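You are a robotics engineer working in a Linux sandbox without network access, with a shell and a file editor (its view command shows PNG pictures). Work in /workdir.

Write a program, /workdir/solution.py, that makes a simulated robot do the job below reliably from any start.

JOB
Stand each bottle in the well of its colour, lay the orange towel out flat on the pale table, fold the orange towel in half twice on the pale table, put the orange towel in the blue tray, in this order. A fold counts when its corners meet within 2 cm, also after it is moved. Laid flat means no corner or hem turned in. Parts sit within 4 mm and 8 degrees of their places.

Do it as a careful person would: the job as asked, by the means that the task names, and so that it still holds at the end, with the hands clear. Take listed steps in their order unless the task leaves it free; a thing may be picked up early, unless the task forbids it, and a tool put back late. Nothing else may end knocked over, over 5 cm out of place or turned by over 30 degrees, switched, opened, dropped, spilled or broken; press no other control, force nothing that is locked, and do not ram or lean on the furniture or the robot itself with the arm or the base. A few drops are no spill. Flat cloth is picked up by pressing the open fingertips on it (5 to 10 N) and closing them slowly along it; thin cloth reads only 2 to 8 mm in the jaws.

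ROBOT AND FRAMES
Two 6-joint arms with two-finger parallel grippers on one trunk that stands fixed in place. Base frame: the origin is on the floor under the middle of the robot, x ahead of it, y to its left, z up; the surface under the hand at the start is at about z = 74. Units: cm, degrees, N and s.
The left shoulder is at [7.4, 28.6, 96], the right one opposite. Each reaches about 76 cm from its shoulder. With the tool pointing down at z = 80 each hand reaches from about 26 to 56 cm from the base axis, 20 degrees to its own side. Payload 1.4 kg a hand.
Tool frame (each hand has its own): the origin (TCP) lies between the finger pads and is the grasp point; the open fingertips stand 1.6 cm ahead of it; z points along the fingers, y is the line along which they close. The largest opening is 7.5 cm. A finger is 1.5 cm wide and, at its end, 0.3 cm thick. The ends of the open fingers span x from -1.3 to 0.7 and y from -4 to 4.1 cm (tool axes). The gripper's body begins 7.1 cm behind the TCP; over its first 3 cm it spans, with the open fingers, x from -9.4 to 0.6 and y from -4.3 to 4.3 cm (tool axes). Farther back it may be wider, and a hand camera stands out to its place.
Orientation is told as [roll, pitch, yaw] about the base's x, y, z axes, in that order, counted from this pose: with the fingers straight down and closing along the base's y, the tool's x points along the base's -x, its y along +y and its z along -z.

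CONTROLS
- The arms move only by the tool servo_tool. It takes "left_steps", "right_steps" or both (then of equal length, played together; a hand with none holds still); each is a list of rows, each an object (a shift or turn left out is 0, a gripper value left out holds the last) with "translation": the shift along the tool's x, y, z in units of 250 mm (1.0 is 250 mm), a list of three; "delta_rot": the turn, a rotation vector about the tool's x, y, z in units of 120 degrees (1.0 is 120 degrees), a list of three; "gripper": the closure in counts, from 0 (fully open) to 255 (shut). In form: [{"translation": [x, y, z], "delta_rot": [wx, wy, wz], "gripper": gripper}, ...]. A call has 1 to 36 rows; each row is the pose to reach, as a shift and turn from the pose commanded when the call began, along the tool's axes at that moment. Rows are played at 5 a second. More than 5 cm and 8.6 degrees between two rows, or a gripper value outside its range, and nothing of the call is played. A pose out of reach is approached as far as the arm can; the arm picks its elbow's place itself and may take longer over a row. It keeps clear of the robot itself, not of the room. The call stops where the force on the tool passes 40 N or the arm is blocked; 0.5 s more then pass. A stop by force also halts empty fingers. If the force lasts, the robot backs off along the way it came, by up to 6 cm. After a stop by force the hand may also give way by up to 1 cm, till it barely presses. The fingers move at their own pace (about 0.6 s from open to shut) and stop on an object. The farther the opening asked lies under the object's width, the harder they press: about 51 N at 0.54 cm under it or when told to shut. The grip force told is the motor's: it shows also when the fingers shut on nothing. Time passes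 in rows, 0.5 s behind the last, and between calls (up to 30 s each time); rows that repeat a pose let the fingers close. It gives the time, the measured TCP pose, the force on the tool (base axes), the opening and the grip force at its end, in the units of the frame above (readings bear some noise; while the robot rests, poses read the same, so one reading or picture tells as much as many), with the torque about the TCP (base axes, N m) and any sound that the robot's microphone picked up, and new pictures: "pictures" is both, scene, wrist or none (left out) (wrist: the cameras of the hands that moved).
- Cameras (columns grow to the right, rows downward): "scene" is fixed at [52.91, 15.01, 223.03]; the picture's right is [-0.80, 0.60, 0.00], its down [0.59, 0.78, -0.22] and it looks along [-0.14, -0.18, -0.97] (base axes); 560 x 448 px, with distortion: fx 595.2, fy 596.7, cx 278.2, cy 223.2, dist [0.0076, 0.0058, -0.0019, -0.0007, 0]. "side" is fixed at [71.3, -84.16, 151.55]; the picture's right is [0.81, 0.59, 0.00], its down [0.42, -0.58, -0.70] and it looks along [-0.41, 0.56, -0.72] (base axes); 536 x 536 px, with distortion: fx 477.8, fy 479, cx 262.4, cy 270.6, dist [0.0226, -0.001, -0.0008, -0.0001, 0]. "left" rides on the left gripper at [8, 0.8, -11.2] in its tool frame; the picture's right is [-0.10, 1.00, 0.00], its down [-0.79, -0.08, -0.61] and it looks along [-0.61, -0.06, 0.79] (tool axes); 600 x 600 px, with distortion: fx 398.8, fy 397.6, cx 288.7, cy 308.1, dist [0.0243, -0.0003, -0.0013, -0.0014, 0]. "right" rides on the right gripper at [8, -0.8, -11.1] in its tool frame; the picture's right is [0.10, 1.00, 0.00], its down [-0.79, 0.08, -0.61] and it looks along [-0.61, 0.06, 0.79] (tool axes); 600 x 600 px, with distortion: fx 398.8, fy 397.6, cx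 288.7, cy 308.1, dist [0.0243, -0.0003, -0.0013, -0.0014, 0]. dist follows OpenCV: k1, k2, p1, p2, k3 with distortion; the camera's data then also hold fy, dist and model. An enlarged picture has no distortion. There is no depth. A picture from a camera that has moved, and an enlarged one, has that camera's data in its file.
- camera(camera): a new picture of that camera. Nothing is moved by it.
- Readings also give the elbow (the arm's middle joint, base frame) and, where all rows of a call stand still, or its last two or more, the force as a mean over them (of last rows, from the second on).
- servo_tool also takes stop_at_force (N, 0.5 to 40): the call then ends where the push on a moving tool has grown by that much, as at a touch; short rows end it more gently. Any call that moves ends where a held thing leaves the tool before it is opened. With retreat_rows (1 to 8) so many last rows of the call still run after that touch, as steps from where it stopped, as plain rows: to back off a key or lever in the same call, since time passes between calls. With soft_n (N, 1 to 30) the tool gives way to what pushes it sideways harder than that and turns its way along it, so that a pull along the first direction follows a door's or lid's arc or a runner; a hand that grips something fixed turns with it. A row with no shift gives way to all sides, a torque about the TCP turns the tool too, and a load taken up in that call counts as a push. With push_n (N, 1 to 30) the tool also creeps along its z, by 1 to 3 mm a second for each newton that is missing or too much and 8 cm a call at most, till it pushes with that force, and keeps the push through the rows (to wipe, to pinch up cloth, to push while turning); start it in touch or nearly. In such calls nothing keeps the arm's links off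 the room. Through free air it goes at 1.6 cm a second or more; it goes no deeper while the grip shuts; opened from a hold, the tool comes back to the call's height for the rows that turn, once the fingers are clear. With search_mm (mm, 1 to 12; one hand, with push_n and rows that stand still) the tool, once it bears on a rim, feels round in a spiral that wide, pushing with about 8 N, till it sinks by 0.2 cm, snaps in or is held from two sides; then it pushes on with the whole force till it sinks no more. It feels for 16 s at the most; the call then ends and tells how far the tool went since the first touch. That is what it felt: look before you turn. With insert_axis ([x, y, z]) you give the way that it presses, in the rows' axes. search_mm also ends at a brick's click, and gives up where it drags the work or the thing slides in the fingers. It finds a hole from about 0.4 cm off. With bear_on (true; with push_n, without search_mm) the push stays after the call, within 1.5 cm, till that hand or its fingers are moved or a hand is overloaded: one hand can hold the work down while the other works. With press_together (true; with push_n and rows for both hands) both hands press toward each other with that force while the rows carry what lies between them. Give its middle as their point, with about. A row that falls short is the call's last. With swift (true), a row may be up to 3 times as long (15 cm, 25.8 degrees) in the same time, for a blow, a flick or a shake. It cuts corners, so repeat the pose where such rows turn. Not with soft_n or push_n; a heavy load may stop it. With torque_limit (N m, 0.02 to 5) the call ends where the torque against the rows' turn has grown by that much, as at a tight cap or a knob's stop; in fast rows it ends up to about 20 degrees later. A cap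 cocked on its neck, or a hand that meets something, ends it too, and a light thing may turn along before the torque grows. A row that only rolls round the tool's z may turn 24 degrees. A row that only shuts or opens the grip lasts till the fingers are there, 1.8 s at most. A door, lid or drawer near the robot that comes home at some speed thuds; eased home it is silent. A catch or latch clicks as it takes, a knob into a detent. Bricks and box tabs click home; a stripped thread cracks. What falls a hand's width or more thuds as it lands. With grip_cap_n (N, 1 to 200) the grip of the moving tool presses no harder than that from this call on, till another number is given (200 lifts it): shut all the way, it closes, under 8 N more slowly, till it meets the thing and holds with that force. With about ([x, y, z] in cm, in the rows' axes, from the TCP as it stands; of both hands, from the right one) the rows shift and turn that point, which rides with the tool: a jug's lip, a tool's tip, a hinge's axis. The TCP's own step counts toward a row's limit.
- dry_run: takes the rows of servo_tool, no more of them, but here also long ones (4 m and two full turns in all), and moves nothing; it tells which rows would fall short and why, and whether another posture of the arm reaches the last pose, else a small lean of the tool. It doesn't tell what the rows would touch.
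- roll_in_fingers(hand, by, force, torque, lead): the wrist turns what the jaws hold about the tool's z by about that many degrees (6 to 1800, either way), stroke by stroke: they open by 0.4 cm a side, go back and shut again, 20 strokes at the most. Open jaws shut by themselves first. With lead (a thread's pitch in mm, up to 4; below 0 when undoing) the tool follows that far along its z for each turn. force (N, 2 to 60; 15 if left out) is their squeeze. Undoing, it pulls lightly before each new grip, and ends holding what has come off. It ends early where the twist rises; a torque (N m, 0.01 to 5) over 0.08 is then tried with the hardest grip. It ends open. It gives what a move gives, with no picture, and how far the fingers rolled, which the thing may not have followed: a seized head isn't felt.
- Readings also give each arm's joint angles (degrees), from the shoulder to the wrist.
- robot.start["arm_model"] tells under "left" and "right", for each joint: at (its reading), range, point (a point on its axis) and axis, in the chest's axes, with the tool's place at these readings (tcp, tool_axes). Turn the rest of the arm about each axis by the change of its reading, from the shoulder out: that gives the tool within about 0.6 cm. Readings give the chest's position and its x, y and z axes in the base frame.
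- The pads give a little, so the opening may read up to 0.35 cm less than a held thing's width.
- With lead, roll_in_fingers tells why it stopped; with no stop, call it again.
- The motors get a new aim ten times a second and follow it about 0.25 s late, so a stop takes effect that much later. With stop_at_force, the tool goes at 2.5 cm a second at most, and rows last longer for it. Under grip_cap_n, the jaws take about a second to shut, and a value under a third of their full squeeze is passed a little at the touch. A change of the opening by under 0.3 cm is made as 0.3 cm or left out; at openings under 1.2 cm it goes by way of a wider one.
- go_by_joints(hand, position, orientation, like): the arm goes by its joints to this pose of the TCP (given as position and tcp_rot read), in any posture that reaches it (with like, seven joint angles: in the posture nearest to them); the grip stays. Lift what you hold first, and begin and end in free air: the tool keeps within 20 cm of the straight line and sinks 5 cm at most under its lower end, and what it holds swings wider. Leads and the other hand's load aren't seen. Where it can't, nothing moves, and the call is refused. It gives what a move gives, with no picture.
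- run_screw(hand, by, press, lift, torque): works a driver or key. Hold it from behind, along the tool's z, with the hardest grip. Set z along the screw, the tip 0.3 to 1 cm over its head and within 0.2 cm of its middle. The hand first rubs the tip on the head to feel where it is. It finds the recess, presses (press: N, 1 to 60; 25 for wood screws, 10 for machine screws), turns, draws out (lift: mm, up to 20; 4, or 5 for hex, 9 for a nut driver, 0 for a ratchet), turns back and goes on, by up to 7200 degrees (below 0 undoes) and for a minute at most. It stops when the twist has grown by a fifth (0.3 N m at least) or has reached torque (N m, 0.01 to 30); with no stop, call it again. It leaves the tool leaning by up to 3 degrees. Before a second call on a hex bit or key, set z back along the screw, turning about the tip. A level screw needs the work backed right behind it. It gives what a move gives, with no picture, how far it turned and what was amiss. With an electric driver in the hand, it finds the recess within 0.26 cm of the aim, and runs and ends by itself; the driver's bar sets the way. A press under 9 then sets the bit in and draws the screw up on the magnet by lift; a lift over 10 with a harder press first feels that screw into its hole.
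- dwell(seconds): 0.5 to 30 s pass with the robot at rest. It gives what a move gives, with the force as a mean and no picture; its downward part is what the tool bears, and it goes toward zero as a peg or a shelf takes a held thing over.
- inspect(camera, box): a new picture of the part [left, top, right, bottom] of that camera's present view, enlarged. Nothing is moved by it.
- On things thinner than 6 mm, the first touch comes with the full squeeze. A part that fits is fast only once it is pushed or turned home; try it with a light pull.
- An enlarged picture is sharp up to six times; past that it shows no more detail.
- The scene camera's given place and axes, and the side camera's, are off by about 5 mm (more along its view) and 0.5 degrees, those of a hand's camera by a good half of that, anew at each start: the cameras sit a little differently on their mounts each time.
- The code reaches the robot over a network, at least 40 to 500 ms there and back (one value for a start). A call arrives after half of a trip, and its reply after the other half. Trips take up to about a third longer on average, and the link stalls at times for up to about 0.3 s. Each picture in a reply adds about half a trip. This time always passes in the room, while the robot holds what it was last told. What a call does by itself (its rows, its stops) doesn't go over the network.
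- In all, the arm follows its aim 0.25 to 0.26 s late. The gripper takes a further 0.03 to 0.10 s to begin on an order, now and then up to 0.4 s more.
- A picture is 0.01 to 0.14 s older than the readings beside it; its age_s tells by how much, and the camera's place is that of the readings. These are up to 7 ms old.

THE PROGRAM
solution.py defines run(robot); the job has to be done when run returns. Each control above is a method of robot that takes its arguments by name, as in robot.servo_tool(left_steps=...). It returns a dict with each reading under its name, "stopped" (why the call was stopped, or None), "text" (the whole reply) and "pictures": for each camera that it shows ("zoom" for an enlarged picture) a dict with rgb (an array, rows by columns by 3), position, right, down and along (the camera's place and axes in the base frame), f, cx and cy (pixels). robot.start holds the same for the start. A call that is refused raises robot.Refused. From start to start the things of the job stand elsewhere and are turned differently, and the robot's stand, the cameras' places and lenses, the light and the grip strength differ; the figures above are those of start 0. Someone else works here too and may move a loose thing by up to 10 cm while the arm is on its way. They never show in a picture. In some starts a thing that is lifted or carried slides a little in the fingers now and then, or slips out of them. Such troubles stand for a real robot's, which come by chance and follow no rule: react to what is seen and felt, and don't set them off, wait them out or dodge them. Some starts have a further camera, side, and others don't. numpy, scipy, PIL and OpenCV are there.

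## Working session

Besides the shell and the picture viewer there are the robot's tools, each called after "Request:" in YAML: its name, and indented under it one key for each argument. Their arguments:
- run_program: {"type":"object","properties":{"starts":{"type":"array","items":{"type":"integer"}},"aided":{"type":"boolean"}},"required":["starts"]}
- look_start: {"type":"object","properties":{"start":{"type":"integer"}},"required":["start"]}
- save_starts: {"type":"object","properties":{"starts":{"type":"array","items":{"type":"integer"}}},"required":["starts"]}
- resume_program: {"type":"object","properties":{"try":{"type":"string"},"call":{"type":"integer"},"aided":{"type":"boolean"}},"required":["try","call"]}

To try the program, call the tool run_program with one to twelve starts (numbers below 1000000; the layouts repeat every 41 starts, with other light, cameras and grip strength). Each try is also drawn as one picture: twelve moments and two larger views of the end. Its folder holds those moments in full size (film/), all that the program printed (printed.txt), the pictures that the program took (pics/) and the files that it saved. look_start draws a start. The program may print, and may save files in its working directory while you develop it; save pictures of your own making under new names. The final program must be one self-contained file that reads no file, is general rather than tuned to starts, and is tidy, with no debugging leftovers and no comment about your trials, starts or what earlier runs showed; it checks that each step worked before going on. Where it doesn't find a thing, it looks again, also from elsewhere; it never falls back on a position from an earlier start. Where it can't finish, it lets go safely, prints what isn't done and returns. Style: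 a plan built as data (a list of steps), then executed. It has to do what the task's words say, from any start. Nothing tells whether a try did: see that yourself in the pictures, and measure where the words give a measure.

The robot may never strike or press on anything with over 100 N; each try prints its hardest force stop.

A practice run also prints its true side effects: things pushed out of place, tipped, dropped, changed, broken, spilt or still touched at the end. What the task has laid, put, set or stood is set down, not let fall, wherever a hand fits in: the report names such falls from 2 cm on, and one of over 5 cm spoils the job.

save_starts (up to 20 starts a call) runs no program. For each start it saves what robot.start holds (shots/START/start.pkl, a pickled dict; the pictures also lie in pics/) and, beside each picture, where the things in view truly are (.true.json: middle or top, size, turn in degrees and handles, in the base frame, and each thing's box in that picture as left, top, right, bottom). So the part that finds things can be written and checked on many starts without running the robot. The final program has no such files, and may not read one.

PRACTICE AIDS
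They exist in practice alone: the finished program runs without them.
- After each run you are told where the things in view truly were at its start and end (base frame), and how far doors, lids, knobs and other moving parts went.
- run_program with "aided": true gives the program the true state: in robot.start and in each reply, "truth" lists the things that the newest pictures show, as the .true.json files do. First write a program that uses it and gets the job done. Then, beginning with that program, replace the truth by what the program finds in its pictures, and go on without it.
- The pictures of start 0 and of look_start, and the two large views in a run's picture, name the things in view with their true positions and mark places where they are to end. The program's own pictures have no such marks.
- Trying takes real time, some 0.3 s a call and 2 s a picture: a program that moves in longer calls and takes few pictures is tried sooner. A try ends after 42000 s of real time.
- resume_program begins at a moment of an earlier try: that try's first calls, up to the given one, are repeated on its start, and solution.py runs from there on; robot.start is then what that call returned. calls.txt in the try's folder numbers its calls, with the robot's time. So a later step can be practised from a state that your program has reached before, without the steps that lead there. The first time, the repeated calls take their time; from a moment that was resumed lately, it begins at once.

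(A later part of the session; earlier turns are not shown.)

```bash
cd /workdir && python3 - <<'E'
import sys; sys.path.insert(0,'/workdir/dev')
from ed import *
sub('p1_base.py','''        self.scene = View.of(robot.start["pictures"]["scene"])
''','''        self.overlook = clearest_camera(robot.start["pictures"])
        self.scene = View.of(robot.start["pictures"][self.overlook])
''')
sub('p1_base.py','''self.call("camera", camera="scene")["pictures"]["scene"]''','''self.call("camera", camera=self.overlook)["pictures"][self.overlook]''')
sub('p1_base.py','''self.call("inspect", camera="scene", box=box)''','''self.call("inspect", camera=self.overlook, box=box)''')
sub('p2_reach.py','''def behind_arms(rig, points):''','''def clearest_camera(pictures):
    """The fixed camera that serves as the scene camera: that one, unless even resting arms block its view."""
    points = Grid((24, -30), (69, 0), 1.5).points()

    def blocked(camera):
        eye = np.array(pictures[camera]["position"], float)
        return sum(min(hidden_by(hand, forward(hand, q), eye, points).mean() for q in RESTING[hand])
                   for hand in HANDS)

    return "side" if "side" in pictures and blocked("side") < blocked("scene") - 0.02 else "scene"


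def behind_arms(rig, points):''')
E
cat dev/ed.py | head -20; python3 dev/build.py all; python3 - <<'E'
import sys,glob,json; sys.path.insert(0,'/workdir/dev')
from sol import *
seen={}
for f in glob.glob('/workdir/runs/*/pics/000_scene.json')+glob.glob('/workdir/shots/*/pics/000_scene.json'):
    s=int(f.split('/')[3].split('start')[-1])
    if s in seen: continue
    try: seen[s]=clearest_camera({c:json.load(open(f.replace('scene',c))) for c in ('scene','side')})
    except FileNotFoundError: pass
print(len(seen),[s for s in seen if seen[s]=='side'])
E
cat src/dbg.py; cat src/all.py
```

```text
import re
def sub(f,a,b):
    p='/workdir/src/'+f+'.py';s=open(p).read();assert s.count(a)==1,(f,a,s.count(a));open(p,'w').write(s.replace(a,b))
def fn(f,name,new):
    p='/workdir/src/'+f+'.py';s=open(p).read();m=re.search(r'^def %s\(.*?\n\n\n'%name,s,re.S|re.M);assert m,name
    open(p,'w').write(s[:m.start()]+(new.strip('\n')+'\n\n\n' if new else '')+s[m.end():])
2927 lines

# ---- development only
import pickle, traceback, sys, time
np.set_printoptions(precision=2, suppress=True, linewidth=220)
_LOG = open('log.txt', 'w', buffering=1)
_S = dict(n=0, t=0, truth={}, views=0, last=None)
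def _f(x): return round(float(x), 2) if isinstance(x, (float, np.floating)) else x
def dbg(*a): print('[%d %.0fs]' % (_S['n'], _S['t']), *map(_f, a), file=_LOG)
def dbg_move(rig, hand, goal, reply, options):
    arm = rig.arms[hand]
    dbg('   mv', hand[0], 'tip', arm.tip, 'err', arm.read.p - goal.p, norm(turn_vector(goal.R.T @ arm.read.R)), 'F', arm.force, 'w', arm.opening, options or '', reply['stopped'] or '',
        [l for l in reply['text'].split('\n') if not l.startswith(('left_', 'right_', 'chest', 'time', 'left joints', 'right joints', 'stopped in'))] or '')
def dbg_view(rig, view, name):
    _S['views'] += 1
    view.id = _S['n']
    with open('views.pkl', 'ab') as f:
        pickle.dump(dict(n=_S['n'], name=name, jpg=cv2.imencode('.jpg', view.rgb, [1, 97, cv2.IMWRITE_JPEG_SAMPLING_FACTOR, cv2.IMWRITE_JPEG_SAMPLING_FACTOR_444])[1], K=view.K, pose=tuple(view.pose), balance=view.balance, truth=dict(_S['truth']),
                         tools={h: tuple(a.pose) for h, a in rig.arms.items()}, openings={h: a.opening for h, a in rig.arms.items()}), f)
def dbg_img(name, rgb): cv2.imwrite('d%03d_%s.jpg' % (_S['n'], name), np.ascontiguousarray(rgb[..., ::-1]))
def truth(name): return _S['truth'].get(name)
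def _take_truth(reply):
    for t in reply.get('truth') or []: _S['truth'][t['name']] = t
_call = Rig.call
def _logged(self, control, **k):
    _S['n'] += 1
    reply = _call(self, control, **k)
    _S['t'] = reply.get('time', _S['t']); _S['last'] = reply
    _take_truth(reply)
    return reply
Rig.call = _logged
def save_cal(rig):
    pickle.dump(dict(errors={h: a.errors for h, a in rig.arms.items()}, scene=tuple(rig.scene.pose), balance=rig.balance), open('cal.pkl', 'wb'))
def dbg_bottle(view, mask, pose, room):
    im = view.rgb.copy(); im[morph(mask, cv2.MORPH_GRADIENT, 1) & mask] = (0, 255, 255)
    cv2.polylines(im, [cv2.convexHull(np.round(view.pixel(placed(pose, BOTTLE))).astype(np.int32))], True, (255, 0, 255), 1)
    for w in WELLS: cv2.polylines(im, [np.round(np.clip(view.pixel(placed(room.holder.pose, w + circle(2.125))), -9000, 9000)).astype(np.int32)], True, (0, 0, 0), 1)
    dbg_img('b', im)

def _true_towel():
    t = truth('orange towel')
    if not t: return ''
    c = np.array(t['own_corners'])
    return ('TRUE', c.ravel(), 'top', t['top_z'], 'open', t['lies_open'], 'gaps03,12,01,23', np.array([norm((c[a] - c[b])[:2]) for a, b in ((0, 3), (1, 2), (0, 1), (2, 3))]))
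def dbg_towel(room):
    s = fit_sheet(room.towel)
    dbg('TOWEL area', area_within(room.towel.points), 'at', s.pose.p[:2], bearing(s.pose.R[:, 0]), 'sides', s.sides, 'ragged', s.ragged, 'flaws', [round(c.flaw, 1).item() for c in find_corners(room.towel)])
    dbg('     ', *_true_towel())
    if room.top is not None:
        H = fit_sheet(room.towel).pose; dbg('TOP', area_within(room.top.points) / area_within(room.towel.points), *(corner_reach(room.towel.points, H, 2.6) - corner_reach(room.top.points, H)), room.layers, room.gap)
PICS = False
def dbg_side(rig, r=24):
    if not PICS or _S.get('side') is False: return
    try:
        if 'side' not in _S: _S['side'] = rig.call('camera', camera='side')['pictures']['side']
        p = np.mean([rig.arms[h].tip for h in holding(rig) or HANDS], axis=0); p[2] = (p[2] + 74) / 2
        v = View.of(_S['side']); px = v.pixel(p + circle(r)); c = px.mean(0); s = max(np.ptp(px, axis=0).max() / 2, 45)
        c = np.clip(c, s, np.array(v.rgb.shape[1::-1]) - s)
        dbg_img('side', rig.call('inspect', camera='side', box=[int(c[0] - s), int(c[1] - s), int(c[0] + s), int(c[1] + s)])['pictures']['zoom']['rgb'])
        dbg('     ', *_true_towel())
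    except Trouble: _S['side'] = False
def dbg_hold(rig, side=False):
    if not PICS: return
    for h in holding(rig): rig.hand_view(h)
    if side: dbg_side(rig, 18)
    else: dbg('     ', *_true_towel())
CAP = 900
class Capped(BaseException): pass
def dbg_cap(more=0):
    if _S['t'] > CAP + more: raise Capped
_run, _calibrate = run, calibrate
def calibrate(rig, room): _calibrate(rig, room); save_cal(rig)
def run(robot):
    _take_truth(robot.start)
    try: _run(robot)
    except Capped: print('capped')
def dbg_lowest(view, mask, ray):
    im = view.rgb.copy(); im[morph(mask, cv2.MORPH_GRADIENT, 1) & mask] = (0, 255, 255)
    cv2.circle(im, tuple(int(v) for v in view.pixel(view.pose.p + 20 * ray)), 9, (255, 0, 255), 2)
    dbg_img('low', im[::-1, ::-1])
CAP = 1400Traceback (most recent call last):
  File "<stdin>", line 3, in <module>
  File "/workdir/dev/ed.py", line 3, in sub
    p='/workdir/src/'+f+'.py';s=open(p).read();assert s.count(a)==1,(f,a,s.count(a));open(p,'w').write(s.replace(a,b))
                                ~~~~^^^
FileNotFoundError: [Errno 2] No such file or directory: '/workdir/src/p1_base.py.py'
Traceback (most recent call last):
  File "<stdin>", line 7, in <module>
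NameError: name 'clearest_camera' is not defined
```

```bash
cd /workdir && python3 - <<'E'
import sys; sys.path.insert(0,'/workdir/dev')
from ed import *
sub('p1_base','''        self.scene = View.of(robot.start["pictures"]["scene"])
''','''        self.overlook = clearest_camera(robot.start["pictures"])
        self.scene = View.of(robot.start["pictures"][self.overlook])
''')
sub('p1_base','''self.call("camera", camera="scene")["pictures"]["scene"]''','''self.call("camera", camera=self.overlook)["pictures"][self.overlook]''')
sub('p1_base','''self.call("inspect", camera="scene", box=box)''','''self.call("inspect", camera=self.overlook, box=box)''')
sub('p2_reach','''def behind_arms(rig, points):''','''def clearest_camera(pictures):
    """The side camera stands in for the scene camera where even resting arms hide the table from that."""
    points = Grid((24, -30), (69, 0), 1.5).points()

    def blocked(camera):
        eye = np.array(pictures[camera]["position"], float)
        return sum(min(hidden_by(hand, forward(hand, q), eye, points).mean() for q in RESTING[hand])
                   for hand in HANDS)

    return "side" if "side" in pictures and blocked("side") < blocked("scene") - 0.02 else "scene"


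def behind_arms(rig, points):''')
E
echo "CAP = 1000" > src/all.py; python3 dev/build.py all; python3 - <<'E'
import sys,glob,json; sys.path.insert(0,'/workdir/dev')
from sol import *
seen={}
for f in glob.glob('/workdir/runs/*/pics/000_scene.json')+glob.glob('/workdir/shots/*/pics/000_scene.json'):
    s=int(f.split('/')[3].split('start')[-1])
    if s in seen: continue
    try: seen[s]=clearest_camera({c:json.load(open(f.replace('scene',c))) for c in ('scene','side')})
    except FileNotFoundError: pass
print(len(seen),[s for s in seen if seen[s]=='side'])
R=type('R',(),{})(); import pickle; R.start=pickle.load(open('/workdir/shots/132/start.pkl','rb')); print(Rig(R).overlook)
E
```

```text
2940 lines
104 [59, 132]
side
```

Request:
run_program:
  starts: [132,59]
  aided: true

```text
start 132: the program ran to its end; ended at 975 s after 519 calls; force stops 0; side effects: none; picture: runs/096_start132/film.png
truly, at the start (base frame, cm): white bottle holder middle [39.9, 16.7, 76.3], turned -88.0 degrees; green treatment bottle middle [29.6, 11.1, 78.9], turned -88.0 degrees; blue treatment bottle middle [25.7, 20.1, 78.9], turned -21.0 degrees; yellow treatment bottle middle [30.8, 3.9, 78.9], turned 156.0 degrees; purple treatment bottle middle [31.0, 19.9, 78.9], turned 99.0 degrees; red treatment bottle middle [20.6, 8.6, 75.4], turned 91.0 degrees; orange towel middle [32.2, -23.2, 76.2], its own corners [[41.1, -23.7, 74.3], [34.7, -13.2, 74.3], [26.4, -10.9, 77.2], [22.1, -33.0, 74.3]], 29% lying open; pale table top [50.0, -34.3, 74.0], turned 90.0 degrees; towel tray top [37.1, -58.0, 74.4], turned -65.0 degrees; small project board middle [34.9, 16.5, 74.4], turned -88.0 degrees; blue tray middle [37.1, -58.0, 75.7], turned -65.0 degrees
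truly, at the end (base frame, cm): white bottle holder middle [39.9, 16.7, 76.3], turned -88.0 degrees; green treatment bottle middle [39.6, 26.3, 79.4], turned -91.0 degrees; blue treatment bottle middle [39.8, 21.4, 79.4], turned -4.0 degrees; yellow treatment bottle middle [39.9, 16.5, 79.4], turned -126.0 degrees; purple treatment bottle middle [40.1, 11.7, 79.4], turned 100.0 degrees; red treatment bottle middle [40.2, 7.2, 79.4], turned -46.0 degrees; orange towel middle [35.8, -54.9, 75.7], its own corners [[47.6, -45.8, 74.7], [20.5, -56.1, 74.8], [20.9, -56.2, 75.3], [47.6, -45.7, 75.3]], 27% lying open; pale table top [50.0, -34.3, 74.0], turned 90.0 degrees; towel tray top [36.6, -58.0, 74.4], turned -68.0 degrees; blue tray middle [36.6, -58.0, 75.7], turned -68.0 degrees; small project board middle [34.9, 16.5, 74.4], turned -88.0 degrees
stand each bottle in its well: stopped in row 4 (left hand): the held thing left the tool; the commanded pose is now the measured one
stand each bottle in its well: no grip takes the green bottle to its well
The job is done.

start 59: the program ran to its end; ended at 1007 s after 488 calls; force stops 0; side effects: none; picture: runs/096_start59/film.png
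truly, at the start (base frame, cm): white bottle holder middle [35.8, 23.0, 76.3], turned 87.0 degrees; green treatment bottle middle [19.3, 13.7, 75.4], turned 92.0 degrees; blue treatment bottle middle [22.1, 35.2, 75.4], turned 6.0 degrees; yellow treatment bottle middle [27.0, 4.9, 78.9], turned -140.0 degrees; purple treatment bottle middle [26.7, 24.6, 78.9], turned 30.0 degrees; red treatment bottle middle [28.4, 10.5, 78.9], turned 60.0 degrees; orange towel middle [40.0, -17.4, 76.2], its own corners [[49.5, -16.5, 74.3], [41.9, -6.8, 74.3], [33.6, -4.4, 74.3], [30.3, -27.2, 74.4]], 31% lying open; pale table top [50.0, -34.2, 74.0], turned 90.0 degrees; towel tray top [40.9, -53.8, 74.4], turned -99.0 degrees; small project board middle [32.7, 17.7, 74.4], turned -88.0 degrees; blue tray middle [40.9, -53.8, 75.7], turned -99.0 degrees
truly, at the end (base frame, cm): white bottle holder middle [35.8, 23.0, 76.3], turned 87.0 degrees; green treatment bottle middle [35.1, 13.5, 79.4], turned -48.0 degrees; blue treatment bottle middle [35.4, 18.1, 79.4], turned -83.0 degrees; yellow treatment bottle middle [35.9, 22.8, 79.4], turned -113.0 degrees; purple treatment bottle middle [36.0, 27.7, 79.4], turned 43.0 degrees; red treatment bottle middle [36.1, 32.4, 79.4], turned 57.0 degrees; orange towel middle [40.5, -50.9, 75.8], its own corners [[54.5, -47.9, 74.7], [26.4, -46.4, 74.7], [27.1, -44.5, 74.8], [56.1, -48.0, 75.1]], 26% lying open; pale table top [50.0, -34.2, 74.0], turned 90.0 degrees; towel tray top [40.6, -53.5, 74.4], turned -100.0 degrees; small project board middle [32.7, 17.7, 74.4], turned -88.0 degrees; blue tray middle [40.6, -53.5, 75.7], turned -100.0 degrees
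stand each bottle in its well: the blue bottle is not where it was
lay the towel out flat: no tip of the towel is in reach
lay the towel out flat: no tip of the towel is in reach
The job is done.
```

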